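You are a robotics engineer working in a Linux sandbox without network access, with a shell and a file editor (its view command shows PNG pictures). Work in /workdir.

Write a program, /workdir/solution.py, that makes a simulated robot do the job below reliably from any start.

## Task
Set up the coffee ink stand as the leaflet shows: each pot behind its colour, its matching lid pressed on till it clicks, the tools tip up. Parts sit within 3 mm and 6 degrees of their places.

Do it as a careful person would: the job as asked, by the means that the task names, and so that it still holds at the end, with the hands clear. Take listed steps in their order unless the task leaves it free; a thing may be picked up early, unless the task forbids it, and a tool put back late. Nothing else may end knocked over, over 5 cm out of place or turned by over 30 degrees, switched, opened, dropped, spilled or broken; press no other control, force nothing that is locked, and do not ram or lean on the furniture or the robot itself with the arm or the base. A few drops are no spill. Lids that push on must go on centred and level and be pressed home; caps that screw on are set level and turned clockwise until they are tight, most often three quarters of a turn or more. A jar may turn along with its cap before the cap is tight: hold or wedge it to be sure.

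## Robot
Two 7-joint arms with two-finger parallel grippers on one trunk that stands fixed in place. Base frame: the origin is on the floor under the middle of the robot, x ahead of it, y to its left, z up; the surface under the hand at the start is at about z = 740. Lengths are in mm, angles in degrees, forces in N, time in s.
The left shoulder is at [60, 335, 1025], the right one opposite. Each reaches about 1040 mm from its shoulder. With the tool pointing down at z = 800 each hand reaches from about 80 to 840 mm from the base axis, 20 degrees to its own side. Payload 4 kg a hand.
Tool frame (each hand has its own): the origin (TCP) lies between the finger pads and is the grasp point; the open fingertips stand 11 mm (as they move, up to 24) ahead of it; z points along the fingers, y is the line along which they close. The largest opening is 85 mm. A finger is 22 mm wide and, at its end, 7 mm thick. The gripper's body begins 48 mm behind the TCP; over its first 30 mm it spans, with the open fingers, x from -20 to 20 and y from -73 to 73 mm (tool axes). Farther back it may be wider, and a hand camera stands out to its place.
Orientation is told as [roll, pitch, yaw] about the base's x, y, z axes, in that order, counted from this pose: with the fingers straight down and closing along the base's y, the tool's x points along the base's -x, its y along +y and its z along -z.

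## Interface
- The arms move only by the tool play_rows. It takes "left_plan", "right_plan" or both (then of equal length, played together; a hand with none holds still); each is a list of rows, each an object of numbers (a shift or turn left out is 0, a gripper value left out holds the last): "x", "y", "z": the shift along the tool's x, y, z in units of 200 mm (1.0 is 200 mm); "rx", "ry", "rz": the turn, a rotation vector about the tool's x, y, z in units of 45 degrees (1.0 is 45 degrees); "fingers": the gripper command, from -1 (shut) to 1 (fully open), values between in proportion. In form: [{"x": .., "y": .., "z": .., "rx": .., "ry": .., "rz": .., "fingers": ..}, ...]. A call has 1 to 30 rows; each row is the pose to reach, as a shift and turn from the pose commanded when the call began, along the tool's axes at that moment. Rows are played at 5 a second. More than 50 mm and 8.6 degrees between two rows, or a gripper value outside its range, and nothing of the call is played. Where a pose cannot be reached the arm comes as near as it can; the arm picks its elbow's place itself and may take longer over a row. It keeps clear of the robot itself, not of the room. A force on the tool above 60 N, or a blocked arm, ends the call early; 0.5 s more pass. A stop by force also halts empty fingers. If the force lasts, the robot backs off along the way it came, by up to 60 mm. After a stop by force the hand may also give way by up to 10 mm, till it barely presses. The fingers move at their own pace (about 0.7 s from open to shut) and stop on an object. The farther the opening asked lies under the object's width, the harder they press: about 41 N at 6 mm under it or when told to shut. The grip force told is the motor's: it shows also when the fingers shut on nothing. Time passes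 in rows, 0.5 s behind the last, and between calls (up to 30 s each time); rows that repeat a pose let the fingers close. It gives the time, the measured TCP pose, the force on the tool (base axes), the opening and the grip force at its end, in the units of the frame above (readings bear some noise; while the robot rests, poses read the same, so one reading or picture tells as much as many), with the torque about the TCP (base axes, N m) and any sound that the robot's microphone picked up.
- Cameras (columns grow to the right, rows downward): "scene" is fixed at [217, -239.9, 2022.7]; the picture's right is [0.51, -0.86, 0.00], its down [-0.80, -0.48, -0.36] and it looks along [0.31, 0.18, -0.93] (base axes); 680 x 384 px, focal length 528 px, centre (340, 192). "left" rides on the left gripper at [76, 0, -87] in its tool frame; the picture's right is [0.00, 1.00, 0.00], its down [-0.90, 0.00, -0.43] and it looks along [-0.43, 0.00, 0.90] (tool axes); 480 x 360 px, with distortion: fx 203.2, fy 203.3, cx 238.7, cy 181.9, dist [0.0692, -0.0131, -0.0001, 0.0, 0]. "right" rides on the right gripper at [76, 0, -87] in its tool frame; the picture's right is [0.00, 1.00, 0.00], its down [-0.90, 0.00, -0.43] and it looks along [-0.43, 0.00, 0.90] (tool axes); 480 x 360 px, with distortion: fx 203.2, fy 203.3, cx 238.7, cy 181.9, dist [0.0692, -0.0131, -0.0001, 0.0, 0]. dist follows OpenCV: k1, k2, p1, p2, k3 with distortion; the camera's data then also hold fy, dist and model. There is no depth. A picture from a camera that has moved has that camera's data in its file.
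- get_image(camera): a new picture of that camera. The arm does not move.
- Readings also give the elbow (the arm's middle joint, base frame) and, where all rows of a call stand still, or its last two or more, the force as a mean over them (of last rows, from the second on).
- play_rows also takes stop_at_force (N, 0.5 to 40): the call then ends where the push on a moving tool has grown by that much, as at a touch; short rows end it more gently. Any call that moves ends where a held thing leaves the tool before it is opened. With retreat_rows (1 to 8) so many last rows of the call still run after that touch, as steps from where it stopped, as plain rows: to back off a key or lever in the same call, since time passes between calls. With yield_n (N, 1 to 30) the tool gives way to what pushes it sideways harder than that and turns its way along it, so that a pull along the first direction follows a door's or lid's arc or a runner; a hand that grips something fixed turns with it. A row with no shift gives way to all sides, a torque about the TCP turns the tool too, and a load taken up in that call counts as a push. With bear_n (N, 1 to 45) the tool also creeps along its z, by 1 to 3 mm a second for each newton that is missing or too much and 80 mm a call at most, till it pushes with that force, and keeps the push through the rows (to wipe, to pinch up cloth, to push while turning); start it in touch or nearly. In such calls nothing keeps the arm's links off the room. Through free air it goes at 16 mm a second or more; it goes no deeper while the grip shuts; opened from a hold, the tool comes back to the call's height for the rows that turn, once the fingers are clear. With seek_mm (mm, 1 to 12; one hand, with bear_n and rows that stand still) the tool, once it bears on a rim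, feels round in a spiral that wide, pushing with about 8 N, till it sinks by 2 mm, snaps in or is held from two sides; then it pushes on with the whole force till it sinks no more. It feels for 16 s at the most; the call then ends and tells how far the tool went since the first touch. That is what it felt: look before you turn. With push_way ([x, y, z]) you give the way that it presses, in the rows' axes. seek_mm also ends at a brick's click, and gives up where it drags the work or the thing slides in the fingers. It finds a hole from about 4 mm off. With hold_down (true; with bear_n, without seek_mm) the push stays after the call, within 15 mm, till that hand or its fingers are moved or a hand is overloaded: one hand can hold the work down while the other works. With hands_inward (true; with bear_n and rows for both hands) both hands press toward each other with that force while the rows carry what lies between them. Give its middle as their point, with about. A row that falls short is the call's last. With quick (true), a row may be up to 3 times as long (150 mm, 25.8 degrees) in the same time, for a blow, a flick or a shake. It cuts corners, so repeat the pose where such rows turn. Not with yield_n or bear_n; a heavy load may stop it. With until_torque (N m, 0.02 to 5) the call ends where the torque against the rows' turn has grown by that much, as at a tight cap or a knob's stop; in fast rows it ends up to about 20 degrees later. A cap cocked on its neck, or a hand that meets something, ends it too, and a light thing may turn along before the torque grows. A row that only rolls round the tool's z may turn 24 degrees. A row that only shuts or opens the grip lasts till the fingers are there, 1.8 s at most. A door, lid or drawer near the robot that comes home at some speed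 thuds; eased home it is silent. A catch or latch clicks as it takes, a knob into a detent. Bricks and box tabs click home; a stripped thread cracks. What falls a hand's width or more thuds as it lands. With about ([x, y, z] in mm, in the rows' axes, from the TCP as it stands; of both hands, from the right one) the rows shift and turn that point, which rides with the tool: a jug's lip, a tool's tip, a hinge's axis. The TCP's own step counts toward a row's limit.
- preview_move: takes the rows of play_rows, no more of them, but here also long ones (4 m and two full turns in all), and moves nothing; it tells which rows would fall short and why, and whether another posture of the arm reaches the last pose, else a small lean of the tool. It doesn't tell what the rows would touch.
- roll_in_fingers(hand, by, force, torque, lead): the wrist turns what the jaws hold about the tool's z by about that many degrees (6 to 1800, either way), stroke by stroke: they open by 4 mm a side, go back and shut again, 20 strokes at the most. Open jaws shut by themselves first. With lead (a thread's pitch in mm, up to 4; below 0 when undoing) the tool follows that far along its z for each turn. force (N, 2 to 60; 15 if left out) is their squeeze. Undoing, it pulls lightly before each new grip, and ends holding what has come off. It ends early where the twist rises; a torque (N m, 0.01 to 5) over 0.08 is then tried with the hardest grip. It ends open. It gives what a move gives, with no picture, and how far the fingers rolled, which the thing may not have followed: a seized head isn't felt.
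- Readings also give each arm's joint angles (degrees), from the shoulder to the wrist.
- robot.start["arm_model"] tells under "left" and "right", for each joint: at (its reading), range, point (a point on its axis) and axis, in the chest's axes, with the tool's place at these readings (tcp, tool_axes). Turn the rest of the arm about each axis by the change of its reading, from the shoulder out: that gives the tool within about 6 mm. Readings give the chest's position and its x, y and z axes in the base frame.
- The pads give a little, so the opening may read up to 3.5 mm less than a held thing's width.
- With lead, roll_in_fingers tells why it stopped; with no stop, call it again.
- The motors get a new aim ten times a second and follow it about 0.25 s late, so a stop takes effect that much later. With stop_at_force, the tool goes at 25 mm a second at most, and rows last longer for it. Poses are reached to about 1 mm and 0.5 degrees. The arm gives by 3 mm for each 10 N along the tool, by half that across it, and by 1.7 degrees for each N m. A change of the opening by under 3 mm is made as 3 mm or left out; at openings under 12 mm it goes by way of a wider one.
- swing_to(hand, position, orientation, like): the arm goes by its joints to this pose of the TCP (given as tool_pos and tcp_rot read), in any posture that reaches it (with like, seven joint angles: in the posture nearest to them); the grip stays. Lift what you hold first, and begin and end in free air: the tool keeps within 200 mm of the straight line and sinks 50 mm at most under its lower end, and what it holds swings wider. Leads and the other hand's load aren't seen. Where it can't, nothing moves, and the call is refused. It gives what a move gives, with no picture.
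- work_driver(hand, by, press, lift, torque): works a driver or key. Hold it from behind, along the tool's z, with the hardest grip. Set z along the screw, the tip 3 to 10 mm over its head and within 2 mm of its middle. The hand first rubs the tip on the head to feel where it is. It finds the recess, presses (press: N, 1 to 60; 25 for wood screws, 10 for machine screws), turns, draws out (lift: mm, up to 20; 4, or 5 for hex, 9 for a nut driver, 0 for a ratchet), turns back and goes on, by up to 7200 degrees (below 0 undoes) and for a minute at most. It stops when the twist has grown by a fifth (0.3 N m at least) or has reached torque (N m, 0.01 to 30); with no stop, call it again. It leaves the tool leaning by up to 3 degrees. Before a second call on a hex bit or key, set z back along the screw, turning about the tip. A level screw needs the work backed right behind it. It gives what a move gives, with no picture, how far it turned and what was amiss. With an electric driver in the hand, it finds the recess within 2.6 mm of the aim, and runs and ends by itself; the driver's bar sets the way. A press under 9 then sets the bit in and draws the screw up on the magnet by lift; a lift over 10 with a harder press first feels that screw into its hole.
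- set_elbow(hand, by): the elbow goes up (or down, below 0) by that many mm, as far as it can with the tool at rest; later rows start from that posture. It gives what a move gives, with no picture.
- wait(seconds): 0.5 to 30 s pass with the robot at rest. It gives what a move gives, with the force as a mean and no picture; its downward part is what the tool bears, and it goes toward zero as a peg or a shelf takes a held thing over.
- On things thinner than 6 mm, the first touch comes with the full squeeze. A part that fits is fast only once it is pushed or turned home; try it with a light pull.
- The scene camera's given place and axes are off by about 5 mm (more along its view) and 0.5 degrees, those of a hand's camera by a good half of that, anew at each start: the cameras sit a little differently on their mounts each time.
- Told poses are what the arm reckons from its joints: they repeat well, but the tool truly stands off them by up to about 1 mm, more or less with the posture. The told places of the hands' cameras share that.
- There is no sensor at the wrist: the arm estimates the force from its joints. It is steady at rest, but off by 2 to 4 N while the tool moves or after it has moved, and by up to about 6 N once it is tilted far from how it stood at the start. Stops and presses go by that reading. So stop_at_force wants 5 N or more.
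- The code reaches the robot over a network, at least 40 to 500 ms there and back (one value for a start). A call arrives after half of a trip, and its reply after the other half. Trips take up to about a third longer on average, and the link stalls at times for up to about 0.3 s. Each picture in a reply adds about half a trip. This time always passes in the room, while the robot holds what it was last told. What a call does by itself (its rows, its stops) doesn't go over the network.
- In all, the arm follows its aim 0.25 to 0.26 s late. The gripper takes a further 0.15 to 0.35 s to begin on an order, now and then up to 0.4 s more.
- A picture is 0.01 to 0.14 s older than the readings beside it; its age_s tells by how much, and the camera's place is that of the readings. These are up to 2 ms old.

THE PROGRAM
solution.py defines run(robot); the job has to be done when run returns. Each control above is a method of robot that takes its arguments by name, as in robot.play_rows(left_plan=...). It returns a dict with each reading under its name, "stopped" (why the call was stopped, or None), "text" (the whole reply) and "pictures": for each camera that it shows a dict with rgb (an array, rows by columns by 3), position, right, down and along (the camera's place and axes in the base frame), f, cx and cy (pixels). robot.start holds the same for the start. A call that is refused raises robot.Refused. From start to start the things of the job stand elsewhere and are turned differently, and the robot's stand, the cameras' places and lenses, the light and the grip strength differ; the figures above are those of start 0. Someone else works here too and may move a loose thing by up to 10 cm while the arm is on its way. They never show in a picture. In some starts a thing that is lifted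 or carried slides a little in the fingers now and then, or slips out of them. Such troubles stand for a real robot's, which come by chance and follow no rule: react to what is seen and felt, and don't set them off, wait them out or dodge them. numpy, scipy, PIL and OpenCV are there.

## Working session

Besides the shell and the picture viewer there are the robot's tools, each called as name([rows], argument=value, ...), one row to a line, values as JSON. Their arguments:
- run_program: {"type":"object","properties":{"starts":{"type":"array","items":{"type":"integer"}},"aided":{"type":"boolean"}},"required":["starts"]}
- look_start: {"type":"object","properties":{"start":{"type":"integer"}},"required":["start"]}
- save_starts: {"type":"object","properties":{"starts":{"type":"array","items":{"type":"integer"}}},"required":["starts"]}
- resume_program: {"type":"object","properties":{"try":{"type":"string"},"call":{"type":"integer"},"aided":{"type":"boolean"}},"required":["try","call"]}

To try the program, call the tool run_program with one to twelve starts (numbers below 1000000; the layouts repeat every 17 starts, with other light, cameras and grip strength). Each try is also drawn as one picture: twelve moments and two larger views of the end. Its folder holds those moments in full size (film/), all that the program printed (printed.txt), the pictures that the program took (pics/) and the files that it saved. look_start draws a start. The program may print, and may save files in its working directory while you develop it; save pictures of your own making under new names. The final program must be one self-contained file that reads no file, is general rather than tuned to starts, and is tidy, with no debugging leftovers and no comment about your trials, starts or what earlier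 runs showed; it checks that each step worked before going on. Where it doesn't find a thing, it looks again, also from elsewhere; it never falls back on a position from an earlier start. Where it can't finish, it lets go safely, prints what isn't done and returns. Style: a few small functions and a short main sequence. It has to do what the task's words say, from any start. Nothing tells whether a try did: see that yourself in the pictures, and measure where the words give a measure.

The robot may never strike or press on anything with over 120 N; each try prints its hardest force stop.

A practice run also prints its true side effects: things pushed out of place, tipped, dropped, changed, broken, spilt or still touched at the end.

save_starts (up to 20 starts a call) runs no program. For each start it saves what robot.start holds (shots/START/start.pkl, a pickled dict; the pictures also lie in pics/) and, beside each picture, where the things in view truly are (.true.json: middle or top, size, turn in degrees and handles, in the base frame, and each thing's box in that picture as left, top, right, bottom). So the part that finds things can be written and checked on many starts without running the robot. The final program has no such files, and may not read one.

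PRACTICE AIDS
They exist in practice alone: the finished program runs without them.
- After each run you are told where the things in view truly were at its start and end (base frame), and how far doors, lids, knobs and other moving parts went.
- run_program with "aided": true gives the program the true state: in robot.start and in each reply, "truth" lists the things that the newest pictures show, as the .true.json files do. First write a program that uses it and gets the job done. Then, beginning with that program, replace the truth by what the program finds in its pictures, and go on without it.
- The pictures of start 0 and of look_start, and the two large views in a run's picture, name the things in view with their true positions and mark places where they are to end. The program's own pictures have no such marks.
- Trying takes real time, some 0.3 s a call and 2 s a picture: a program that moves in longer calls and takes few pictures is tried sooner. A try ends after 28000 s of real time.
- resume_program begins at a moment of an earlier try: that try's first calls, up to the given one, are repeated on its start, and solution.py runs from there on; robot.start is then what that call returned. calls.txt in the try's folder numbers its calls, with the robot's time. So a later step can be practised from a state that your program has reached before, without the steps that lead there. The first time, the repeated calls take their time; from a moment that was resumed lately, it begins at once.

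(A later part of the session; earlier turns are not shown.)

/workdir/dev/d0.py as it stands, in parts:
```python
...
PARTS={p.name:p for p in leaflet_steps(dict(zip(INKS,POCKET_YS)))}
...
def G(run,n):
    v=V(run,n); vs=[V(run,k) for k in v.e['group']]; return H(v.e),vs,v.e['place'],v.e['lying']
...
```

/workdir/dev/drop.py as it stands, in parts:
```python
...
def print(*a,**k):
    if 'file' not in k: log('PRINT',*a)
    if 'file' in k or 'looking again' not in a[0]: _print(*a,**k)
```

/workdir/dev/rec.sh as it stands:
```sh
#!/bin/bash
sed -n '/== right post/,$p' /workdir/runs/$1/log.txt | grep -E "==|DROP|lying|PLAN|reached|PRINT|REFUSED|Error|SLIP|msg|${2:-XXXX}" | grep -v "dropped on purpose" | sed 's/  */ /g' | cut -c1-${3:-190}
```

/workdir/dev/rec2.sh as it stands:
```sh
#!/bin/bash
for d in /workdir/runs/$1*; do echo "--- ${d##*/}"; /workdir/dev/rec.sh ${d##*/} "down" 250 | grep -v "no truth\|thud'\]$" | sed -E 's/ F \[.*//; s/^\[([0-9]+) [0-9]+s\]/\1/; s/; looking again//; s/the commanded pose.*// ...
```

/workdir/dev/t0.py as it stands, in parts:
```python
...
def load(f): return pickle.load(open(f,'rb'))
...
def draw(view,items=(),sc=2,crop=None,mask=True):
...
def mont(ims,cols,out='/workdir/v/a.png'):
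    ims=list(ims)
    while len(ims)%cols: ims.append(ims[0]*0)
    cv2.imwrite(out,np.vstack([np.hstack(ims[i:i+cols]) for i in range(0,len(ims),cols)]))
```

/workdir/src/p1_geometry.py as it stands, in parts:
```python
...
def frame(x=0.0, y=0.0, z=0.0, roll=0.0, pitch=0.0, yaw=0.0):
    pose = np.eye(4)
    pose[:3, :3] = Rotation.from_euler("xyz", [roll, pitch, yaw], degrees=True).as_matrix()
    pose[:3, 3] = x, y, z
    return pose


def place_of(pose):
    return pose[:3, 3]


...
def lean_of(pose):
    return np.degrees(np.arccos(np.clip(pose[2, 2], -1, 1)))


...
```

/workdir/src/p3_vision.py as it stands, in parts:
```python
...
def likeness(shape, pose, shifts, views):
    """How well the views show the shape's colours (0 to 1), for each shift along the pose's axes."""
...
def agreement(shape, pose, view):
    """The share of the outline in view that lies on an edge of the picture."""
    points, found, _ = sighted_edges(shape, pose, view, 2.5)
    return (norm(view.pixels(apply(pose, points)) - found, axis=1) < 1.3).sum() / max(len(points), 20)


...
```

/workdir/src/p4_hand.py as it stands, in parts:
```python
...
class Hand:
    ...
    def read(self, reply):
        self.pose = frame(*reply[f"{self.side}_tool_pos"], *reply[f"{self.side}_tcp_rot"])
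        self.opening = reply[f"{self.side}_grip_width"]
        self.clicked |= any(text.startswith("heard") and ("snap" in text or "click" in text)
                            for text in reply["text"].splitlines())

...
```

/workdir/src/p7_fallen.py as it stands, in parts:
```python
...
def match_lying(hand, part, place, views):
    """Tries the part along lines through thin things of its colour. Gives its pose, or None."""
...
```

```bash
cd /workdir && sed -n '/^\[357 /,/^\[612 /p' runs/034_start115/log.txt | sed 's/  */ /g' | grep -v "confirm False\| hold\|deliver" | cut -c1-170; echo; sed -n '/^\[395 /,/^\[495 /p' runs/034_start18/log.txt | sed 's/  */ /g' | grep -v "confirm False\| hold\|deliver" | cut -c1-170; cat > dev/tr.py <<'E'
import pickle,sys,numpy as np
d=pickle.load(open(f'/workdir/runs/{sys.argv[1]}/pics.pkl','rb')); last={}
lo,hi=int(sys.argv[3]),int(sys.argv[4])
for n,e in d.items():
    if not lo<=n<=hi: continue
    for t in e['truth']:
        if any(t['name'].endswith(w) for w in sys.argv[2].split(',')):
            L=last.setdefault(t['name'],[])
            if not any(np.linalg.norm(np.subtract(t['centre'],c))<1.8 for c in L): L.append(t['centre']); print(n,e['side'],e['pose'][:3,3].round(),t['name'],t['centre'],t['tilt'])
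E
python3 dev/tr.py 034_start115 post,base 357 612; python3 dev/tr.py 034_start18 post,base 395 500
```

```text
[357 379s] confirm True [355, 357] score 0.96 [541.2 -19.3 789.9] [0.88, 0.92]
[357 379s] SEAT yellow lid [ 0.1 -0.5 1.2 0.1 0.4 -0. ] True true-this [ 0.1 2.1 -0.6] tilt 0
[357 379s] == right post
[359 382s] match [ 657. -527.6 751.9 0. ] 0.64
[361 383s] match [ 666. -512.6 751.9 0. ] 0.91
[368 393s] match [704.3 20. 752.4 0.1] 0.96
[372 396s] confirm True [370, 372] score 1.0 [695.7 21.3 752.4] [0.92, 0.96]
[388 414s] picked left [695.4 21.2 752.4 0.1 -0.2 0.1] w 16.0 f 34.7 true-this [-0.4 -1.2 -1.4] tilt 0
[389 416s] DROP at [125. 120.4 96.3]
[394 423s] PRINT right post: dropped on purpose; looking again
[408 438s] SEAT right post None False true-this [ 95.1 212.2 -8.5] tilt 0
[410 441s] match [696.3 21. 752.4 0.1] 1.0
[414 445s] confirm True [412, 414] score 1.0 [695.8 21.5 752.4] [0.94, 0.99]
[428 461s] picked left [695.6 21.5 752.4 0.1 -0.2 0.1] w 16.0 f 35.0 true-this [-0.6 -1.5 -1.4] tilt 0
[434 467s] sight 434 [0.4 0.4 0.4 0. 0. 0. ] 1.0
[439 472s] down 7 False [ 0.4 -0.2 0.6] F [-0.5, 1.2, 5.0]
[446 479s] confirm True [444, 446] score 0.98 [ 601.5 -191.5 758.8] [0.92, 0.99]
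[446 479s] SEAT right post [ 1.1 -0.5 -1. -0.1 0.1 0. ] True true-this [ 0.1 -0.8 -0.5] tilt 0
[446 479s] == left post
[448 482s] match [709. 79.5 752.6 0.1] 0.96
[452 485s] confirm True [450, 452] score 1.0 [695.9 81.5 752.5] [0.97, 0.94]
[468 503s] picked left [695.5 81.4 752.5 0.1 -0.2 0.1] w 16.0 f 34.9 true-this [-0.5 -1.4 -1.5] tilt 0
[469 504s] DROP at [125.2 180.5 88.2]
[474 512s] msg left [690.9, 81.2, 869.3] ['heard: thud, thud']
[474 512s] PRINT left post: dropped on purpose; looking again
[488 529s] SEAT left post None False true-this [96. 86.1 -9. ] tilt 0
[490 531s] match [716.7 84.5 752.6 -0.4] 0.96
[494 535s] confirm True [492, 494] score 1.0 [704.1 85.5 752.6] [0.94, 0.95]
[509 552s] picked left [703.8 85.4 752.6 0.1 -0.2 -0.4] w 15.6 f 34.1 true-this [-0.8 -2.4 -1.6] tilt 1
[515 557s] sight 515 [ 0. -0.1 -0.1 0. 0. -0. ] 0.99
[523 565s] down 7 True [0.2 0.8 0.6] F [0.0, 1.1, 2.3]
[530 572s] confirm True [528, 530] score 0.98 [608.9 -2.1 759.5] [0.99, 0.95]
[530 572s] SEAT left post [ 0.7 0.3 -0.4 0. -0. 0. ] True true-this [-0. -0.9 -1. ] tilt 0
[530 572s] == rail
[532 574s] match [762.3 54.9 758.7 -0.4] 1.0
[536 580s] confirm True [534, 536] score 1.0 [764.5 53.9 758.7] [0.99, 0.99]
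[548 595s] picked left [764.7 54.4 758.7 0.1 -0.2 0.6] w 28.1 f 35.3 true-this [-0.7 -1.4 -1.7] tilt 0
[549 596s] DROP at [190.2 160.9 74.7]
[554 604s] PRINT rail: dropped on purpose; looking again
[568 621s] SEAT rail None False true-this [156.8 147.2 -56.7] tilt 0
[570 624s] match [763.6 53.9 758.7 4.6] 1.0
[574 629s] confirm True [572, 574] score 1.0 [765. 54.5 758.7] [1.0, 0.99]
[588 648s] picked left [764.8 54.8 758.7 0.1 -0.2 0.5] w 28.1 f 35.0 true-this [-0.8 -0.8 -1.7] tilt 0
[593 654s] SLIP rail 4.2s after grip, at [646.5 -83.8 863.5] change [-0. 0.6 -2.7 0. 0. ] now [645.0, -96.0, 844.0] 0 -90.0 
[594 654s] sight 594 [ 0.1 0.6 0.3 -0. 0. -0. ] 0.97
[602 662s] SLIP rail 12.0s after grip, at [607.2 -84.3 832.6] change [ 0.5 -0.3 -0.1 3. 0. ] now [606.0, -96.0, 813.0] 3 -90.0 touch
[602 662s] down 7 False [-0.2 -2. -1.4] F [-0.9, 0.8, 4.7]
[613 674s] SEAT rail None False true-this [ -2.2 1.2 -42.7] tilt 13
[615 676s] match [532.2 -88.1 757.4 4.6] 0.9
[621 683s] match [ 621.5 -106.2 757.8 -10.4] 0.83
[628 693s] match [ 529.1 -104.8 757.6 -0.5] 0.91
[634 700s] match [ 611.6 -116.5 757.9 -5.5] 0.89
[641 710s] match [ 656.5 -146.6 757.8 -25.4] 0.92
[647 719s] match [943.5 -34.6 759.2 -40.4] 0.79
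[653 727s] match [526.4 -95.4 757.4 -5.4] 0.87
[659 734s] match [950.2 109.5 759.6 -35.4] 0.86
[666 745s] match [ 536. -117.9 757.6 -0.5] 0.91
[672 754s] match [ 925.2 -135.9 759.2 39.5] 0.77
[678 764s] match [525.8 -93.9 757.5 4.5] 0.87
[684 771s] match [ 533.6 -127.1 757.6 -5.5] 0.8
[700 794s] lying right 692 true [32.4 3.5 50.1] tilt 13 yaw -91.0
[713 827s] lying left 705 true [31.7 1.1 50.3] tilt 13 yaw -91.0
[726 860s] lying right 718 true [32.4 3.5 50.1] tilt 13 yaw -91.0
[739 892s] lying left 731 true [31.7 1.1 50.3] tilt 13 yaw -91.0
[752 924s] lying right 744 true [32.4 3.5 50.1] tilt 13 yaw -91.0
[765 944s] lying left 757 true [31.7 1.1 50.3] tilt 13 yaw -91.0
[778 965s] lying right 770 true [32.4 3.5 50.1] tilt 13 yaw -91.0
[791 996s] lying left 783 true [31.7 1.1 50.3] tilt 13 yaw -91.0
[791 996s] PRINT rail: the rail was not found; looking again
[805 1024s] SEAT rail None False true-this [ -2.2 1.2 -42.7] tilt 13
[817 1041s] lying left 809 true [31.7 1.1 50.3] tilt 13 yaw -91.0
[830 1073s] lying right 822 true [32.4 3.5 50.1] tilt 13 yaw -91.0
[843 1104s] lying left 835 true [31.7 1.1 50.3] tilt 13 yaw -91.0
[856 1134s] lying right 848 true [32.4 3.5 50.1] tilt 13 yaw -91.0
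[869 1164s] lying left 861 true [31.7 1.1 50.3] tilt 13 yaw -91.0
[882 1184s] lying right 874 true [32.4 3.5 50.1] tilt 13 yaw -91.0
[895 1206s] lying left 887 true [31.7 1.1 50.3] tilt 13 yaw -91.0
[908 1236s] lying right 900 true [32.4 3.5 50.1] tilt 13 yaw -91.0
[908 1236s] PRINT rail: the rail was not found; looking again
[922 1261s] SEAT rail None False true-this [ -1.5 3.5 -42.9] tilt 13
[924 1264s] match [ 529.1 -104.8 757.6 -0.5] 0.91
[930 1270s] match [ 611.6 -116.5 757.9 -5.5] 0.9
[937 1279s] match [529.9 -86. 757.4 -0.4] 0.89
[943 1286s] match [ 620.6 -106.8 757.8 -10.4] 0.83
[950 1295s] match [ 534.2 -117.6 757.6 -0.5] 0.89
[956 1303s] match [ 924. -136.9 759.2 39.5] 0.77
[962 1312s] match [ 527.6 -125.4 757.5 4.5] 0.85
[968 1317s] match [ 534.8 -130.8 757.6 4.5] 0.8
[975 1326s] match [539. -72.6 757.5 -0.4] 0.91
[981 1334s] match [877.7 -8.5 759. -20.4] 0.8
[987 1342s] match [ 525.4 -115.8 757.3 4.6] 0.85
[993 1349s] match [947.2 107.9 759.6 -35.4] 0.91
[1009 1372s] lying left 1001 true [31.7 1.1 50.3] tilt 13 yaw -91.0
[1022 1404s] lying right 1014 true [32.4 3.5 50.1] tilt 13 yaw -91.0
[1035 1436s] lying left 1027 true [31.7 1.1 50.3] tilt 13 yaw -91.0
[1048 1466s] lying right 1040 true [32.4 3.5 50.1] tilt 13 yaw -91.0
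[1061 1496s] lying left 1053 true [31.7 1.1 50.3] tilt 13 yaw -91.0
[1074 1516s] lying right 1066 true [32.4 3.5 50.1] tilt 13 yaw -91.0
[1087 1537s] lying left 1079 true [31.7 1.1 50.3] tilt 13 yaw -91.0
[1100 1568s] lying right 1092 true [32.4 3.5 50.1] tilt 13 yaw -91.0
[1100 1568s] PRINT rail: the rail was not found; looking again
[1114 1593s] SEAT rail None False true-this [ -1.5 3.5 -42.9] tilt 13
[1116 1596s] match [ 532.1 -105.4 757.6 -5.5] 0.9
[1122 1602s] match [ 611.4 -118. 757.9 -5.5] 0.9
[1129 1612s] match [529.9 -85.3 757.4 -0.4] 0.88
[1135 1619s] match [ 620.8 -106.8 757.8 -10.4] 0.83
[1142 1629s] match [ 536. -116.8 757.6 -5.5] 0.91
[1148 1636s] match [ 922.9 -137.9 759.2 39.5] 0.77
[1154 1645s] match [ 529.9 -125.9 757.5 4.5] 0.85
[1160 1651s] match [ 944.4 -310.2 759.2 34.5] 0.81
[1167 1662s] match [ 655.1 -142.6 757.8 -25.4] 0.92
[1173 1670s] match [879. -7.7 759. -20.4] 0.78
[1179 1679s] match [532.7 -57.4 757.5 -10.4] 0.85
[1185 1684s] match [945. 109. 759.6 -30.4] 0.89
[1201 1708s] lying left 1193 true [31.7 1.1 50.3] tilt 13 yaw -91.0
[1214 1740s] lying right 1206 true [32.4 3.5 50.1] tilt 13 yaw -91.0
[1227 1772s] lying left 1219 true [31.7 1.1 50.3] tilt 13 yaw -91.0
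[1240 1802s] lying right 1232 true [32.4 3.5 50.1] tilt 13 yaw -91.0
[1253 1832s] lying left 1245 true [31.7 1.1 50.3] tilt 13 yaw -91.0
[1266 1853s] lying right 1258 true [32.4 3.5 50.1] tilt 13 yaw -91.0
[1279 1875s] lying left 1271 true [31.7 1.1 50.3] tilt 13 yaw -91.0
[1292 1906s] lying right 1284 true [32.4 3.5 50.1] tilt 13 yaw -91.0
[1292 1906s] PRINT rail: the rail was not found; looking again
[1306 1932s] SEAT rail None False true-this [ -1.5 3.5 -42.9] tilt 13
[1318 1949s] lying right 1310 true [32.4 3.5 50.1] tilt 13 yaw -91.0
[1331 1980s] lying left 1323 true [31.7 1.1 50.3] tilt 13 yaw -91.0
[1344 2011s] lying right 1336 true [32.4 3.5 50.1] tilt 13 yaw -91.0
[1357 2041s] lying left 1349 true [31.7 1.1 50.3] tilt 13 yaw -91.0
[1370 2071s] lying right 1362 true [32.4 3.5 50.1] tilt 13 yaw -91.0
[1383 2091s] lying left 1375 true [31.7 1.1 50.3] tilt 13 yaw -91.0
[1396 2112s] lying right 1388 true [32.4 3.5 50.1] tilt 13 yaw -91.0
[1409 2142s] lying left 1401 true [31.7 1.1 50.3] tilt 13 yaw -91.0
[1409 2142s] PRINT rail: the rail was not found; looking again
[1423 2169s] SEAT rail None False true-this [ -2.2 1.2 -42.7] tilt 13
[1425 2172s] match [526.8 -90.5 757.4 -0.4] 0.89
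[1431 2179s] match [ 622.1 -107.3 757.8 -10.4] 0.83
[1438 2188s] match [ 534.5 -101.6 757.6 -5.5] 0.9
[1444 2195s] match [ 611.6 -116.5 757.9 -5.5] 0.89
[1451 2204s] match [536. -72.6 757.5 -0.4] 0.91
[1457 2212s] match [877.7 -8.5 759. -20.4] 0.8
[1463 2220s] match [ 525.4 -115.8 757.3 4.6] 0.89
[1469 2225s] match [953.6 108.3 759.6 -35.4] 0.89
[1476 2236s] match [ 535. -116.9 757.6 -0.5] 0.91
[1482 2243s] match [ 886.8 -190.6 759. 34.5] 0.73
[1488 2253s] match [529.1 -96.6 757.6 4.5] 0.86
[1494 2259s] match [ 534.8 -130.8 757.6 4.5] 0.8
[1510 2281s] lying right 1502 true [32.4 3.5 50.1] tilt 13 yaw -91.0
[1523 2314s] lying left 1515 true [31.7 1.1 50.3] tilt 13 yaw -91.0
[1536 2344s] lying right 1528 true [32.4 3.5 50.1] tilt 13 yaw -91.0
[1549 2375s] lying left 1541 true [31.7 1.1 50.3] tilt 13 yaw -91.0
[1562 2406s] lying right 1554 true [32.4 3.5 50.1] tilt 13 yaw -91.0
[1575 2426s] lying left 1567 true [31.7 1.1 50.3] tilt 13 yaw -91.0
[1588 2447s] lying right 1580 true [32.4 3.5 50.1] tilt 13 yaw -91.0
[1601 2478s] lying left 1593 true [31.7 1.1 50.3] tilt 13 yaw -91.0
[1601 2478s] PRINT rail: the rail was not found; looking again
[1601 2478s] PRINT Stopped: the rail could not be put in its place.
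[1602 2490s] PRINT Not in place: rail, pen, brush, fork.
[1602 2490s] end

[395 440s] confirm True [393, 395] score 1.0 [540.9 82.9 789.9] [0.94, 0.98]
[395 440s] SEAT yellow lid [ 1.1 0.5 2.2 0. 0.4 -0. ] True true-this [2.3 0.6 1.3] tilt 0
[395 440s] == right post
[397 444s] match [ 642.3 -417.3 750.2 -0.1] 0.68
[399 445s] match [ 663.4 -405.3 750.2 -0.1] 0.77
[406 454s] match [704.4 117.8 751.4 0. ] 0.96
[410 458s] confirm True [408, 410] score 1.0 [694.3 121. 751.3] [0.95, 0.98]
[425 475s] picked left [694.2 120.9 751.3 0.1 -0.2 0. ] w 16.1 f 36.5 true-this [ 0.8 0.1 -0.3] tilt 0
[426 476s] DROP at [124.7 120.2 89.7]
[431 484s] PRINT right post: dropped on purpose; looking again
[445 500s] SEAT right post None False true-this [ 93.3 271.3 -7.6] tilt 0
[447 503s] match [699.4 179.8 751.5 0. ] 0.96
[451 507s] confirm True [449, 451] score 1.0 [692. 181. 751.5] [0.97, 0.95]
[465 524s] picked left [691.7 180.6 751.5 0.1 -0.2 0. ] w 16.1 f 36.6 true-this [ 0.3 -0.6 -0.5] tilt 0
[471 530s] sight 471 [-2.2 -0.7 0.1 0. 0. 0.3] 1.0
[479 538s] down 7 False [-0.3 -0.6 0.6] F [0.9, 2.5, 6.1]
[486 546s] confirm True [484, 486] score 0.96 [596.6 -92.4 759. ] [0.91, 0.97]
[486 546s] SEAT right post [-0.3 -0.4 -0. -0.2 -0. 0. ] True true-this [-1.7 -1.7 0.4] tilt 0
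[486 546s] == left post
[488 550s] match [530.1 66.7 750.7 0. ] 0.81
[494 555s] match [340. -12. 750. 0.] 0.0
[497 560s] match [629. -73.3 750.6 -0.1] 0.89
[501 563s] confirm True [499, 501] score 0.96 [595.4 -93.1 758.5] [0.87, 1.0]
[503 565s] match [ 669.4 -414.3 750.2 -0.1] 0.83
[510 573s] match [530.1 66.7 750.7 0. ] 0.74
[516 580s] match [603.7 122.8 751.1 0. ] 0.53
[518 582s] match [537.6 66.7 750.8 0. ] 0.78
[524 587s] match [539.1 69.7 750.8 0. ] 0.85
[531 595s] match [625. -69.2 750.6 -0.1] 0.96
[535 599s] confirm True [533, 535] score 1.0 [595.5 -93.2 758.3] [0.96, 0.99]
[537 601s] match [613. -57.2 750.6 -0.1] 0.83
[543 607s] match [635.5 -93.3 750.6 -0.1] 0.93
[549 613s] match [ 627.9 -111.3 750.5 -0.1] 0.76
[553 616s] confirm True [551, 553] score 0.98 [595.3 -93. 758.6] [0.98, 0.92]
[565 634s] confirm True [565, 563, 561] score 0.94 [594.9 -93.2 759.1] [0.9, 0.91, 0.95]
[565 634s] lying right 557 true [-301.2 293.5 -0.8] tilt 90 yaw -174.0
[578 664s] confirm True [574, 570, 576] score 0.95 [596.5 -92. 825.6] [0.89, 0.91, 0.92]
[578 664s] lying left 570 true [-301.6 293.3 -0.5] tilt 90 yaw -174.0
[591 693s] confirm True [587, 583, 589] score 0.95 [595.4 -93.4 759.5] [0.9, 0.94, 0.97]
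[591 693s] lying right 583 true [-301.2 293.5 -0.8] tilt 90 yaw -174.0
[604 718s] lying left 596 true [-301.6 293.3 -0.5] tilt 90 yaw -174.0
[617 745s] lying right 609 true [-301.2 293.5 -0.8] tilt 90 yaw -174.0
[630 770s] lying left 622 true [-301.6 293.3 -0.5] tilt 90 yaw -174.0
[643 792s] lying right 635 true [-301.2 293.5 -0.8] tilt 90 yaw -174.0
[656 820s] confirm True [650, 656, 652] score 0.86 [275.3 247.5 756.4] [0.66, 0.69, 0.76]
[656 820s] lying left 648 true [-301.6 293.3 -0.5] tilt 90 yaw -174.0 err [ 4.2 -14.5 8.5] lean 89.9 head 104
[668 840s] confirm True [666, 660, 664] score 0.9 [260. 327.2 748. ] [0.93, 0.97, 0.97]
[668 840s] lying left 660 true [-301.6 293.3 -0.5] tilt 90 yaw -174.0 err [-0.1 0.3 0.9] lean 88.4 head -85
[668 840s] PLAN left shift [-301.8 294.3 21. 0. 1.7 95. ]
[671 848s] msg left [263.3, 294.2, 838.8] ['left hand out of reach, approached as far as the arm can: row 6 (row 6: joint 4 at its end (1 is at the shoulder); short by 30
[671 848s] PRINT left post: the left arm fell short (out of reach); looking again
[685 866s] SEAT left post None False true-this [ -1.6 -185.7 -0. ] tilt 0
[687 869s] match [551.1 89.2 750.9 0. ] 0.81
[693 873s] match [749.5 96.8 751.4 0. ] 0.53
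[696 878s] match [628. -72.3 750.6 -0.1] 0.89
[700 882s] confirm True [698, 700] score 0.98 [595.3 -93.1 758.5] [0.87, 0.97]
[702 883s] match [ 666.4 -408.3 750.2 -0.1] 0.81
[709 892s] match [528.6 68.2 750.7 0. ] 0.74
[715 898s] match [596.2 138.8 751.1 0. ] 0.6
[717 901s] match [543.6 65.2 750.8 0. ] 0.8
[723 905s] match [539.1 69.7 750.8 0. ] 0.85
[730 913s] match [625. -69.2 750.6 -0.1] 0.96
[734 917s] confirm True [732, 734] score 1.0 [595.4 -93.3 758.3] [0.94, 0.97]
[736 919s] match [613. -58.2 750.6 -0.1] 0.83
[740 923s] confirm True [738, 740] score 1.0 [595. -93. 759.1] [0.96, 0.99]
[742 925s] match [634. -93.3 750.6 -0.1] 0.93
[748 930s] match [ 630.9 -108.3 750.6 -0.1] 0.76
[752 934s] confirm True [750, 752] score 1.0 [595.5 -93.4 758.6] [0.99, 0.92]
[764 952s] confirm True [764, 762, 760] score 0.99 [594.8 -93.3 759. ] [0.89, 0.93, 0.94]
[764 952s] lying right 756 true [-301.2 293.5 -0.8] tilt 90 yaw -174.0
[777 982s] confirm True [769, 773, 775] score 0.95 [596.6 -92. 759.5] [0.9, 0.9, 0.96]
[777 982s] lying left 769 true [-301.6 293.3 -0.5] tilt 90 yaw -174.0
[790 1010s] confirm True [786, 788, 782] score 0.95 [595.5 -93.6 759.3] [0.9, 0.93, 0.95]
[790 1010s] lying right 782 true [-301.2 293.5 -0.8] tilt 90 yaw -174.0
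[803 1035s] lying left 795 true [-301.6 293.3 -0.5] tilt 90 yaw -174.0
[816 1061s] lying right 808 true [-301.2 293.5 -0.8] tilt 90 yaw -174.0
[829 1087s] lying left 821 true [-301.6 293.3 -0.5] tilt 90 yaw -174.0
[842 1108s] lying right 834 true [-301.2 293.5 -0.8] tilt 90 yaw -174.0
[855 1135s] confirm True [851, 855, 847] score 0.89 [261.4 325.2 756.6] [0.8, 0.85, 0.92]
[855 1135s] lying left 847 true [-301.6 293.3 -0.5] tilt 90 yaw -174.0 err [ 1.1 -1.7 8.5] lean 90.1 head -85
[867 1157s] confirm True [859, 867, 865] score 0.9 [259.9 327.1 748.5] [0.91, 0.94, 0.97]
[867 1157s] lying left 859 true [-301.6 293.3 -0.5] tilt 90 yaw -174.0 err [-0.1 0.2 0.9] lean 89.3 head -85
[867 1157s] PLAN left shift [-301.6 293.8 21. 0.4 0.8 95.1]
[870 1165s] msg left [263.0, 294.4, 831.0] ['left hand out of reach, approached as far as the arm can: row 6 (row 6: joint 4 at its end (1 is at the shoulder); short by 2
[870 1165s] PRINT left post: the left arm fell short (out of reach); looking again
[884 1186s] SEAT left post None False true-this [ -1.6 -185.7 -0. ] tilt 0
[896 1204s] confirm True [888, 892, 894] score 0.93 [596.5 -91.9 759.3] [0.89, 0.9, 0.95]
[896 1204s] lying left 888 true [-301.6 293.3 -0.5] tilt 90 yaw -174.0
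[909 1234s] confirm True [909, 907, 905] score 0.95 [594.9 -93. 759.4] [0.89, 0.9, 0.96]
[909 1234s] lying right 901 true [-301.2 293.5 -0.8] tilt 90 yaw -174.0
[922 1262s] lying left 914 true [-301.6 293.3 -0.5] tilt 90 yaw -174.0
[935 1290s] confirm True [931, 927, 933] score 0.96 [595.4 -93.5 759.4] [0.91, 0.93, 0.95]
[935 1290s] lying right 927 true [-301.2 293.5 -0.8] tilt 90 yaw -174.0
[948 1313s] lying left 940 true [-301.6 293.3 -0.5] tilt 90 yaw -174.0
[961 1333s] lying right 953 true [-301.2 293.5 -0.8] tilt 90 yaw -174.0
[974 1360s] confirm True [970, 974, 966] score 0.87 [260.9 325.3 756.6] [0.73, 0.82, 0.92]
[974 1360s] lying left 966 true [-301.6 293.3 -0.5] tilt 90 yaw -174.0 err [ 1. -1.6 8.5] lean 90.1 head -85
[986 1381s] confirm True [982, 986, 984] score 0.9 [265.9 261.7 748.1] [0.9, 0.95, 0.99]
[986 1381s] lying left 978 true [-301.6 293.3 -0.5] tilt 90 yaw -174.0 err [-0. 0.6 0.8] lean 88.7 head 95
[986 1381s] PLAN left shift [-301.6 293.5 20.9 0.1 -1.2 95.2]
[989 1389s] msg left [264.0, 294.3, 829.3] ['left hand out of reach, approached as far as the arm can: row 6 (row 6: joint 4 at its end (1 is at the shoulder); short by 2
[989 1389s] PRINT left post: the left arm fell short (out of reach); looking again
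[1003 1410s] SEAT left post None False true-this [ -1.6 -185.7 -0. ] tilt 0
[1005 1412s] match [530.1 66.7 750.7 0. ] 0.81
[1011 1418s] match [340. -12. 750. 0.] 0.0
[1014 1422s] match [628. -72.3 750.6 -0.1] 0.89
[1018 1426s] confirm True [1016, 1018] score 1.0 [595.5 -93.2 758.2] [0.87, 0.98]
[1020 1429s] match [ 669.4 -414.3 750.2 -0.1] 0.83
[1027 1437s] match [530.1 66.7 750.7 0. ] 0.75
[1033 1444s] match [602.2 123.2 751.1 0. ] 0.53
[1035 1446s] match [538.3 67.5 750.8 0. ] 0.78
[1041 1450s] match [542.1 69.7 750.8 0. ] 0.85
[1048 1458s] match [628. -69.3 750.6 -0.1] 0.96
[1052 1462s] confirm True [1050, 1052] score 1.0 [595.7 -93. 757.8] [0.93, 0.99]
[1054 1465s] match [611.5 -58.7 750.6 -0.1] 0.83
[1060 1470s] match [637. -93.3 750.6 -0.1] 0.89
[1066 1476s] match [ 629.4 -109.8 750.5 -0.1] 0.76
[1070 1479s] confirm True [1068, 1070] score 1.0 [595.8 -93. 757.6] [0.99, 0.95]
[1082 1496s] confirm True [1082, 1080, 1078] score 0.99 [594.9 -93.2 759.3] [0.89, 0.9, 0.95]
[1082 1496s] lying right 1074 true [-301.2 293.5 -0.8] tilt 90 yaw -174.0
[1095 1526s] lying left 1087 true [-301.6 293.3 -0.5] tilt 90 yaw -174.0
[1108 1555s] confirm True [1102, 1100, 1106] score 0.99 [595.7 -93.6 759.4] [0.91, 0.95, 0.96]
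[1108 1555s] lying right 1100 true [-301.2 293.5 -0.8] tilt 90 yaw -174.0
[1121 1579s] lying left 1113 true [-301.6 293.3 -0.5] tilt 90 yaw -174.0
[1134 1605s] lying right 1126 true [-301.2 293.5 -0.8] tilt 90 yaw -174.0
[1147 1632s] lying left 1139 true [-301.6 293.3 -0.5] tilt 90 yaw -174.0
[1160 1653s] lying right 1152 true [-301.2 293.5 -0.8] tilt 90 yaw -174.0
[1173 1680s] confirm True [1173, 1169, 1165] score 0.87 [261. 324.3 756.6] [0.81, 0.87, 0.99]
[1173 1680s] lying left 1165 true [-301.6 293.3 -0.5] tilt 90 yaw -174.0 err [ 1.1 -2.6 8.5] lean 90.1 head -84
[1185 1701s] confirm True [1179, 1181, 1185] score 0.96 [260.1 327.3 748.6] [0.9, 0.93, 0.96]
[1185 1701s] lying left 1177 true [-301.6 293.3 -0.5] tilt 90 yaw -174.0 err [0. 0.4 1. ] lean 89.3 head -85
[1185 1701s] PLAN left shift [-301.6 294. 21.1 0.1 0.8 95.1]
[1188 1708s] msg left [263.3, 294.8, 836.6] ['left hand out of reach, approached as far as the arm can: row 6 (row 6: joint 4 at its end (1 is at the shoulder); short by 
[1188 1708s] PRINT left post: the left arm fell short (out of reach); looking again
[1202 1727s] SEAT left post None False true-this [ -1.6 -185.7 -0. ] tilt 0
[1204 1729s] match [527.1 69.7 750.7 0. ] 0.81
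[1210 1734s] match [672.3 121.8 751.3 0. ] 0.53
[1213 1740s] match [629. -73.3 750.6 -0.1] 0.89
[1217 1743s] confirm True [1215, 1217] score 1.0 [595.6 -93.3 758.2] [0.89, 0.98]
[1219 1745s] match [ 664.9 -406.8 750.2 -0.1] 0.77
[1226 1754s] match [554.1 84.7 750.9 0. ] 0.78
[1232 1760s] match [602.2 122.6 751.1 0. ] 0.53
[1234 1762s] match [542.1 65.2 750.8 0. ] 0.81
[1240 1766s] match [539.1 69.7 750.8 0. ] 0.85
[1247 1774s] match [626.5 -69.3 750.6 -0.1] 0.96
[1251 1778s] confirm True [1249, 1251] score 1.0 [595.4 -93. 758.2] [0.94, 0.99]
[1253 1780s] match [613. -58.7 750.6 -0.1] 0.83
[1257 1784s] confirm True [1255, 1257] score 1.0 [595.3 -93. 759.2] [0.96, 0.98]
[1259 1786s] match [634. -93.3 750.6 -0.1] 0.93
[1265 1791s] match [ 629.4 -109.8 750.5 -0.1] 0.76
[1269 1796s] confirm True [1267, 1269] score 1.0 [595.4 -93.2 758.7] [0.99, 0.91]
[1281 1814s] confirm True [1281, 1279, 1277] score 0.9 [594.8 -93.1 759.4] [0.9, 0.91, 0.95]
[1281 1814s] lying right 1273 true [-301.2 293.5 -0.8] tilt 90 yaw -174.0
[1294 1845s] confirm True [1286, 1290, 1292] score 0.93 [596.4 -92.1 759.2] [0.89, 0.92, 0.98]
[1294 1845s] lying left 1286 true [-301.6 293.3 -0.5] tilt 90 yaw -174.0
[1307 1873s] confirm True [1303, 1299, 1305] score 0.91 [595.7 -93.5 759. ] [0.9, 0.93, 0.95]
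[1307 1873s] lying right 1299 true [-301.2 293.5 -0.8] tilt 90 yaw -174.0
[1320 1897s] lying left 1312 true [-301.6 293.3 -0.5] tilt 90 yaw -174.0
[1333 1924s] lying right 1325 true [-301.2 293.5 -0.8] tilt 90 yaw -174.0
[1346 1948s] lying left 1338 true [-301.6 293.3 -0.5] tilt 90 yaw -174.0
[1359 1970s] lying right 1351 true [-301.2 293.5 -0.8] tilt 90 yaw -174.0
[1372 1997s] lying left 1364 true [-301.6 293.3 -0.5] tilt 90 yaw -174.0
[1372 1997s] PRINT left post: the left post was not found; looking again
[1386 2020s] SEAT left post None False true-this [ -1.6 -185.7 -0. ] tilt 0
[1398 2038s] confirm True [1390, 1394, 1396] score 0.95 [596.5 -91.8 759.4] [0.9, 0.9, 0.97]
[1398 2038s] lying left 1390 true [-301.6 293.3 -0.5] tilt 90 yaw -174.0
[1411 2069s] confirm True [1411, 1409, 1407] score 0.95 [594.7 -93.1 759. ] [0.9, 0.91, 0.95]
[1411 2069s] lying right 1403 true [-301.2 293.5 -0.8] tilt 90 yaw -174.0
[1424 2097s] lying left 1416 true [-301.6 293.3 -0.5] tilt 90 yaw -174.0
[1437 2125s] confirm True [1433, 1429, 1435] score 0.91 [595.5 -93.4 759.4] [0.91, 0.93, 0.95]
[1437 2125s] lying right 1429 true [-301.2 293.5 -0.8] tilt 90 yaw -174.0
[1450 2149s] lying left 1442 true [-301.6 293.3 -0.5] tilt 90 yaw -174.0
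[1463 2169s] lying right 1455 true [-301.2 293.5 -0.8] tilt 90 yaw -174.0
[1476 2196s] confirm True [1472, 1476, 1468] score 0.87 [261.1 324.4 756.6] [0.78, 0.82, 0.97]
[1476 2196s] lying left 1468 true [-301.6 293.3 -0.5] tilt 90 yaw -174.0 err [ 1.2 -2.5 8.5] lean 90.1 head -85
[1488 2217s] confirm True [1484, 1486, 1488] score 0.91 [260. 327.2 748.3] [0.92, 0.99, 1.0]
[1488 2217s] lying left 1480 true [-301.6 293.3 -0.5] tilt 90 yaw -174.0 err [-0.1 0.3 1. ] lean 88.8 head -85
[1488 2217s] PLAN left shift [-301.7 294.1 21.1 0.1 1.3 95. ]
[1491 2224s] msg left [262.5, 294.3, 838.3] ['left hand out of reach, approached as far as the arm can: row 6 (row 6: joint 4 at its end (1 is at the shoulder); short by 
[1491 2224s] PRINT left post: the left arm fell short (out of reach); looking again
[1505 2243s] SEAT left post None False true-this [ -1.6 -185.7 -0. ] tilt 0
[1507 2245s] match [557.1 84.7 750.9 0. ] 0.81
[1513 2250s] match [674.4 117.8 751.3 0. ] 0.58
[1516 2254s] match [628. -72.3 750.6 -0.1] 0.89
[1520 2258s] confirm True [1518, 1520] score 1.0 [595.5 -93.1 758.1] [0.93, 0.98]
[1522 2261s] match [ 666.4 -408.3 750.2 -0.1] 0.77
[1529 2269s] match [530.1 66.7 750.7 0. ] 0.79
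[1535 2276s] match [597.7 131.3 751.1 0. ] 0.6
[1537 2278s] match [539.1 66.7 750.8 0. ] 0.78
[1543 2283s] match [539.1 69.7 750.8 0. ] 0.85
[1550 2290s] match [625. -69.2 750.6 -0.1] 0.96
[1554 2295s] confirm True [1552, 1554] score 1.0 [595.3 -93.1 758.8] [0.91, 0.95]
[1556 2298s] match [613. -58.7 750.6 -0.1] 0.83
[1560 2301s] confirm True [1558, 1560] score 1.0 [595.2 -93.1 758.5] [0.98, 1.0]
[1562 2303s] match [635.5 -93.3 750.6 -0.1] 0.93
[1568 2309s] match [ 627.9 -111.3 750.5 -0.1] 0.76
[1572 2313s] confirm True [1570, 1572] score 1.0 [595.6 -93. 757.9] [0.98, 0.94]
[1584 2332s] confirm True [1584, 1582, 1580] score 0.96 [595. -93.5 758.9] [0.9, 0.91, 0.95]
[1584 2332s] lying right 1576 true [-301.2 293.5 -0.8] tilt 90 yaw -174.0
[1597 2361s] confirm True [1589, 1593, 1595] score 0.95 [596.6 -91.8 759.6] [0.91, 0.94, 0.96]
[1597 2361s] lying left 1589 true [-301.6 293.3 -0.5] tilt 90 yaw -174.0
[1610 2389s] confirm True [1604, 1602, 1608] score 0.96 [595.6 -93.4 759.5] [0.9, 0.93, 0.97]
[1610 2389s] lying right 1602 true [-301.2 293.5 -0.8] tilt 90 yaw -174.0
[1623 2415s] lying left 1615 true [-301.6 293.3 -0.5] tilt 90 yaw -174.0
[1636 2441s] lying right 1628 true [-301.2 293.5 -0.8] tilt 90 yaw -174.0
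[1649 2466s] lying left 1641 true [-301.6 293.3 -0.5] tilt 90 yaw -174.0
[1662 2489s] lying right 1654 true [-301.2 293.5 -0.8] tilt 90 yaw -174.0
[1675 2516s] confirm True [1673, 1675, 1671] score 0.82 [276.8 248.7 756.4] [0.67, 0.69, 0.7]
[1675 2516s] lying left 1667 true [-301.6 293.3 -0.5] tilt 90 yaw -174.0 err [ 5.1 -13.4 8.5] lean 89.9 head 105
[1687 2537s] confirm True [1679, 1683, 1685] score 0.89 [260.1 327.1 748.4] [0.93, 0.94, 0.95]
[1687 2537s] lying left 1679 true [-301.6 293.3 -0.5] tilt 90 yaw -174.0 err [0. 0.2 1. ] lean 88.8 head -85
[1687 2537s] PLAN left shift [-301.5 294. 21.1 0.3 1.3 95.1]
[1690 2545s] msg left [263.3, 294.2, 830.4] ['left hand out of reach, approached as far as the arm can: row 6 (row 6: joint 4 at its end (1 is at the shoulder); short by 
[1690 2545s] PRINT left post: the left arm fell short (out of reach); looking again
[1704 2566s] SEAT left post None False true-this [ 1.7 -184.8 0. ] tilt 0
[1704 2566s] PRINT Stopped: the left post could not be put in its place.
[1705 2569s] PRINT Not in place: left post, rail, pen, brush, fork.
[1705 2569s] end
357 right [522.  41. 963.] rail post [695.0, 80.0, 784.0] 0
357 right [522.  41. 963.] rail post [695.0, 20.0, 784.0] 0
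357 right [522.  41. 963.] ink stand base [566.0, -100.0, 760.0] 0
430 left [690.  21. 849.] rail post [695.0, 20.0, 833.0] 0
432 left [634.  21. 850.] rail post [639.0, 20.0, 833.0] 0
434 left [ 634. -191.  849.] rail post [638.0, -192.0, 832.0] 0
437 left [ 595. -190.  849.] rail post [599.0, -191.0, 832.0] 0
444 left [ 579. -132.  965.] rail post [600.0, -192.0, 792.0] 0
478 left [546. -38. 964.] rail post [704.0, 84.0, 784.0] 0
478 left [546. -38. 964.] rail post [959.0, 683.0, 748.0] 90
478 left [546. -38. 964.] ink stand base [573.0, -95.0, 760.0] 0
511 left [699.  85. 848.] rail post [704.0, 83.0, 833.0] 1
513 left [643.  86. 848.] rail post [648.0, 84.0, 832.0] 1
515 left [642.  -3. 847.] rail post [647.0, -4.0, 832.0] 1
518 left [602.  -2. 848.] rail post [607.0, -3.0, 832.0] 1
528 left [588.  59. 965.] rail post [608.0, -3.0, 792.0] 0
395 right [520. 142. 963.] rail post [695.0, 180.0, 784.0] 0
395 right [520. 142. 963.] rail post [695.0, 120.0, 784.0] 0
395 right [520. 142. 963.] ink stand base [565.0, 0.0, 760.0] 0
435 left [545.  61. 964.] rail post [692.0, 180.0, 784.0] 0
435 left [545.  61. 964.] rail post [263.0, 294.0, 748.0] 90
435 left [545.  61. 964.] ink stand base [562.0, -1.0, 760.0] 0
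467 left [687. 180. 847.] rail post [692.0, 180.0, 833.0] 0
469 left [635. 180. 847.] rail post [640.0, 180.0, 832.0] 1
471 left [636. -92. 845.] rail post [641.0, -92.0, 831.0] 0
474 left [594. -93. 844.] rail post [599.0, -93.0, 830.0] 1
484 left [578. -32. 963.] rail post [597.0, -93.0, 792.0] 0
```

```bash
cd /workdir && dev/rec2.sh 034_start110 200 | grep -v "lying.*yaw [-0-9.]*$" | sed -n '/^1144/,$p' | cut -c1-120 | head -24; for s in 105 108 112; do dev/rec2.sh 034_start$s 200 | grep -v "lying\|reached\|down 7\|DROP" | cut -c1-100 | head -24; done; sed -n '/^62[7-9] \|^63[01] \|^72[3-6] \|^107[7-9] \|^1080 /p' runs/034_start110/joints.txt | cut -c1-50
```

```text
1144 lying left 1136 true [137.9 132.5 21.5] tilt 90 yaw -179.0 err [0.1 1.1 0.6] lean 89.2 head 91
1144 PLAN left shift [138.1 138.4 42.8 0.3 -0.6 90.7]
1152 reached [-0.1 -0.7 1.1]
1155 msg left [671.4, 101.1, 981.7] ['heard: thud', 'stopped in row 6 (left hand): the held thing left the tool; 
1155 PRINT left post: the left arm fell short (stopped in row 6 (left hand): the held thing left the tool)
1265 lying left 1257 true [115. 153.6 21.6] tilt 90 yaw 178.0 err [ 3.2 2.2 -13.6] lean 90.2 head -93
1277 lying left 1269 true [115. 153.6 21.6] tilt 90 yaw 178.0 err [ 2.8 3.5 -13.6] lean 90.2 head -93
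1277 PLAN left drag [117.5 152. 32.6 0. 0. 176.7]
1282 reached [-0.5 -0.1 24.8]
1297 lying left 1289 true [ 57. 153.7 7.8] tilt 90 yaw -169.0 err [0.5 0.7 0.2] lean 89.9 head 102
1297 PLAN left take [ 53.9 172.5 25.4 0. 45. 101.4]
1305 reached [0.1 0.1 5.6]
1311 REFUSED swing_to it found no way there; nothing moved
1327 down 7 True [ 0.2 -0.4 0.6]
1334 == rail
1348 msg left [772.6, 113.4, 891.8] ['left hand out of reach, : row 3 (row 3: joint 4 at its end (1 is at the shoulder);
1348 PRINT rail: the left arm fell short (out of reach)
1376 msg left [772.0, 113.3, 891.9] ['left hand out of reach, : row 3 (row 3: joint 4 at its end (1 is at the shoulder);
1376 PRINT rail: the left arm fell short (out of reach)
1402 lying left 1394 true [245.9 153.1 0. ] tilt 22 yaw -90.0 err [-0. 2.6 -3.3] lean 1.3 head -90
1414 lying left 1406 true [245.9 153.1 0. ] tilt 22 yaw -90.0 err [1.6 1.9 5. ] lean 0.3 head 90
1414 PRINT rail: the rail lies where the fingers cannot get at it
1442 msg left [771.7, 113.3, 892.7] ['left hand out of reach, : row 3 (row 3: joint 4 at its end (1 is at the shoulder);
1442 PRINT rail: the left arm fell short (out of reach)
--- 034_start105
379 == right post
462 == left post
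544 == rail
613 SLIP rail 12.3s after grip, at [ 598.3 -138.9 839.8] change [-0.8 -0.5 -0.2 4. 0. ] now [599.0, 
616 SLIP rail 14.8s after grip, at [ 599. -137.7 851.7] change [-0.2 0.7 1.1 -3. 0. ] now [599.0, -1
624 == pen
731 PRINT pen: the pen does not go into its place
800 PLAN right shift [ 89.9 -58.7 65.8 -0.1 -17.7 -0.7]
830 PLAN right take [ -9.4 -275.5 22.6 0. 45. -120.8]
865 == brush
956 PRINT brush: the brush does not go into its place
1034 PLAN right shift [ 176.5 -130.9 53.3 -0.3 0.9 -23.4]
1063 PLAN right take [ -12.5 -276.6 21.6 0. 45. -119.3]
1098 == fork
1195 PRINT fork: the fork does not go into its place
1305 PLAN right shift [ 184.1 -183.8 47.3 -4.4 2.4 -9.4]
1332 PLAN right take [ -17.1 -289. 18.9 0. 45. -119.5]
1373 == final
1406 PRINT The stand is set up.
--- 034_start108
363 == right post
455 == left post
531 == rail
594 SLIP rail 13.1s after grip, at [599.2 3.5 838.3] change [-0.6 -0.2 -0.2 4. 0. ] now [599.0, -2.0
597 SLIP rail 15.8s after grip, at [600. 6.6 849.5] change [-0.1 -0.2 0.8 -3. 0. ] now [600.0, 1.0, 
608 == pen
717 PRINT pen: the pen does not go into its place
782 PRINT pen: the pen lies where the fingers cannot get at it
820 PLAN left shift [177.1 -61.8 46.5 -0.8 21.6 177.3]
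849 PLAN left shift [ 23.5 217.4 25.8 0. 0. 119.4]
879 PLAN left take [ -31. 235.6 22.6 0. 45. -174.5]
893 REFUSED swing_to it found no way there; nothing moved
915 SLIP pen 17.3s after grip, at [580.3 -47.7 940.6] change [2.2 0.4 1. 3. 0. ] now [603.0, -47.0, 
920 SLIP pen 22.4s after grip, at [578.2 -46.6 939.7] change [ 1.1 -0.2 -0.1 3. 0. ] now [602.0, -46
927 SLIP pen 29.7s after grip, at [578.6 -47.2 937.8] change [2.6 0.4 0.9 4. 0. ] now [605.0, -46.0,
934 SLIP pen 39.7s after grip, at [579.8 -49. 871.6] change [ 1.8 -0.9 -0.8 5. 0. ] now [608.0, -49.
969 PLAN left shift [113.5 -9.1 25.8 0. 0. 32.8]
997 PLAN left take [-11. 279.1 22.6 -0. 45. 119.9]
1013 msg left [559.9, 250.0, 1000.9] ['heard: thud', 'stopped (left hand): the held thing left the t
1015 PRINT pen: the pen slipped out of the fingers
1016 SLIP pen 1.4s after grip, at [ 559.6 249.8 1014.7] change [ 0.1 -0.1 -55.8 0. 0. ] now [655.0, 
1017 SLIP pen 5.5s after grip, at [ 564.9 -0.7 1014.1] change [ -6.6 264.9 0.6 0. 0. ] now [655.0, 2
1018 SLIP pen 7.3s after grip, at [544.8 60.3 964.6] change [ 18.3 -60.3 49.5 0. 85.1] now [655.0, 2
--- 034_start112
359 == right post
441 == left post
610 PLAN left take [ 45.5 291.5 25.4 0. 45. 57.8]
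623 REFUSED swing_to it found no way there; nothing moved
643 == rail
728 == pen
766 msg right [693.8, -110.6, 955.9] ['stopped in row 4 (right hand): the held thing left the tool; 
768 PRINT pen: the right arm fell short (stopped in row 4 (right hand): the held thing left the tool
822 == brush
918 PRINT brush: the brush does not go into its place
996 PLAN right shift [ 161.3 -122.5 59.8 0.1 3. -13.2]
1025 PLAN right take [ -8.1 -274.3 21.6 0. 45. -119.9]
1036 PRINT brush: the fingers did not get the brush
1100 PLAN right take [ -9.1 -273.5 21.6 0. 45. -119.6]
1134 == fork
1235 PRINT fork: the fork does not go into its place
1297 == final
1330 PRINT The stand is set up.
627 play_ l [699, 107, 831] [0, -1, 99] [21, 62, 6
628 play_ l [699, 107, 827] [0, -1, 99] [21, 63, 6
629 play_ l [699, 107, 787] [0, -1, 99] [21, 65, 5
630 play_ l [699, 106, 787] [0, 0, 99] [21, 65, 5,
631 play_ l [698, 107, 815] [0, -1, 99] [21, 63, 5
723 play_ l [708, 104, 787] [0, -1, 100] [21, 67, 
724 play_ l [708, 104, 787] [0, 0, 100] [21, 67, 6
725 play_ l [707, 104, 815] [0, -1, 100] [21, 65, 
726 play_ l [687, 111, 924] [0, -1, 100] [21, 57, 
1077 play_ l [743, 132, 773] [0, 0, 90] [17, 73, 6
1078 play_ l [742, 132, 773] [0, 0, 90] [17, 73, 6
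1079 play_ l [741, 132, 802] [0, 0, 90] [17, 71, 6
1080 play_ l [690, 147, 989] [0, 0, 90] [17, 54, 5
```

```bash
cd /workdir/dev && cat > d11.py <<'E'
exec(open('d0.py').read())
part=PARTS['left post']; ims=[]
ff=fit_flat
def fit_flat(hand,part,pose,views):
    r=ff(hand,part,pose,views)
    for P in (pose,r): print('  ',place_of(inv(hand.base)@P@frame(z=33)).round(1),round(lean_of(P)),np.round([agreement(part.shape,P,v) for v in views],2),likeness(part.shape,P,np.zeros((1,3)),views))
    return r
for n in (687,1269,896):
    h,vs,place,P=G('034_start110',n); print(n)
    Q=match_lying(h,part,place,vs)
    t=[t for t in vs[0].e['truth'] if 'post' in t['name'] and t['tilt']>5][0]
    ims+=[draw(v,[(part.shape,Q)] if Q is not None else [],sc=3,crop=(t['centre'],(240,240))) for v in vs]
mont(ims,5)
E
python3 d11.py | head -40
```

```text
687
   [135.  150.5  24.7] 92 [0.75 0.65 0.86 0.75 0.73] [0.63]
   [136.6 148.4   8. ] 90 [0.82 0.78 0.78 0.53 0.59] [0.75]
   [135.  150.4  24.9] 88 [0.72 0.69 0.85 0.78 0.76] [0.64]
   [135.7 153.1   8. ] 90 [0.62 0.77 0.67 0.43 0.69] [0.77]
1269
   [118.1 153.1  19.6] 96 [0.9  0.65 0.81 0.82 0.7 ] [0.98]
   [117.2 154.6   8. ] 90 [0.68 0.61 0.61 0.64 0.58] [0.86]
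   [118.  153.3  19.9] 85 [0.89 0.68 0.87 0.81 0.7 ] [0.99]
   [117.8 157.    8. ] 90 [0.73 0.56 0.84 0.58 0.86] [0.81]
896
   [154.8 161.9   8.9] 89 [0.65 0.66 0.61 0.54 0.7 ] [0.5]
   [153.2 161.3   8. ] 90 [0.5  0.64 0.61 0.62 0.61] [0.5]
   [155.7 160.3   4.9] 109 [0.64 0.7  0.54 0.57 0.66] [0.51]
   [154.9 162.1   8. ] 90 [0.64 0.65 0.7  0.53 0.73] [0.51]
   [155.7 162.4   6. ] 82 [0.65 0.73 0.61 0.48 0.74] [0.51]
   [153.2 162.1   8. ] 90 [0.56 0.57 0.7  0.64 0.66] [0.5]
   [155.8 162.6   6.8] 99 [0.66 0.72 0.56 0.44 0.69] [0.51]
   [153.2 161.4   8. ] 90 [0.5  0.62 0.61 0.63 0.61] [0.49]
   [156.7 161.2   9.6] 93 [0.78 0.79 0.54 0.44 0.71] [0.51]
   [153.2 161.2   8. ] 90 [0.54 0.65 0.64 0.61 0.63] [0.5]
   [156.6 161.2  10. ] 86 [0.68 0.81 0.58 0.46 0.73] [0.51]
   [153.1 161.5   8. ] 90 [0.57 0.63 0.73 0.69 0.6 ] [0.49]
   [156.7 161.2   9.6] 93 [0.78 0.79 0.54 0.44 0.71] [0.51]
   [153.2 161.2   8. ] 90 [0.54 0.65 0.64 0.61 0.63] [0.5]
   [156.6 161.2  10. ] 86 [0.68 0.81 0.58 0.46 0.73] [0.51]
   [153.1 161.5   8. ] 90 [0.57 0.63 0.73 0.69 0.6 ] [0.49]
   [156.7 161.2   9.6] 93 [0.78 0.79 0.54 0.44 0.71] [0.51]
   [153.2 161.2   8. ] 90 [0.54 0.65 0.64 0.61 0.63] [0.5]
   [156.6 161.2  10. ] 86 [0.68 0.81 0.58 0.46 0.73] [0.51]
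   [153.1 161.5   8. ] 90 [0.57 0.63 0.73 0.69 0.6 ] [0.49]
```

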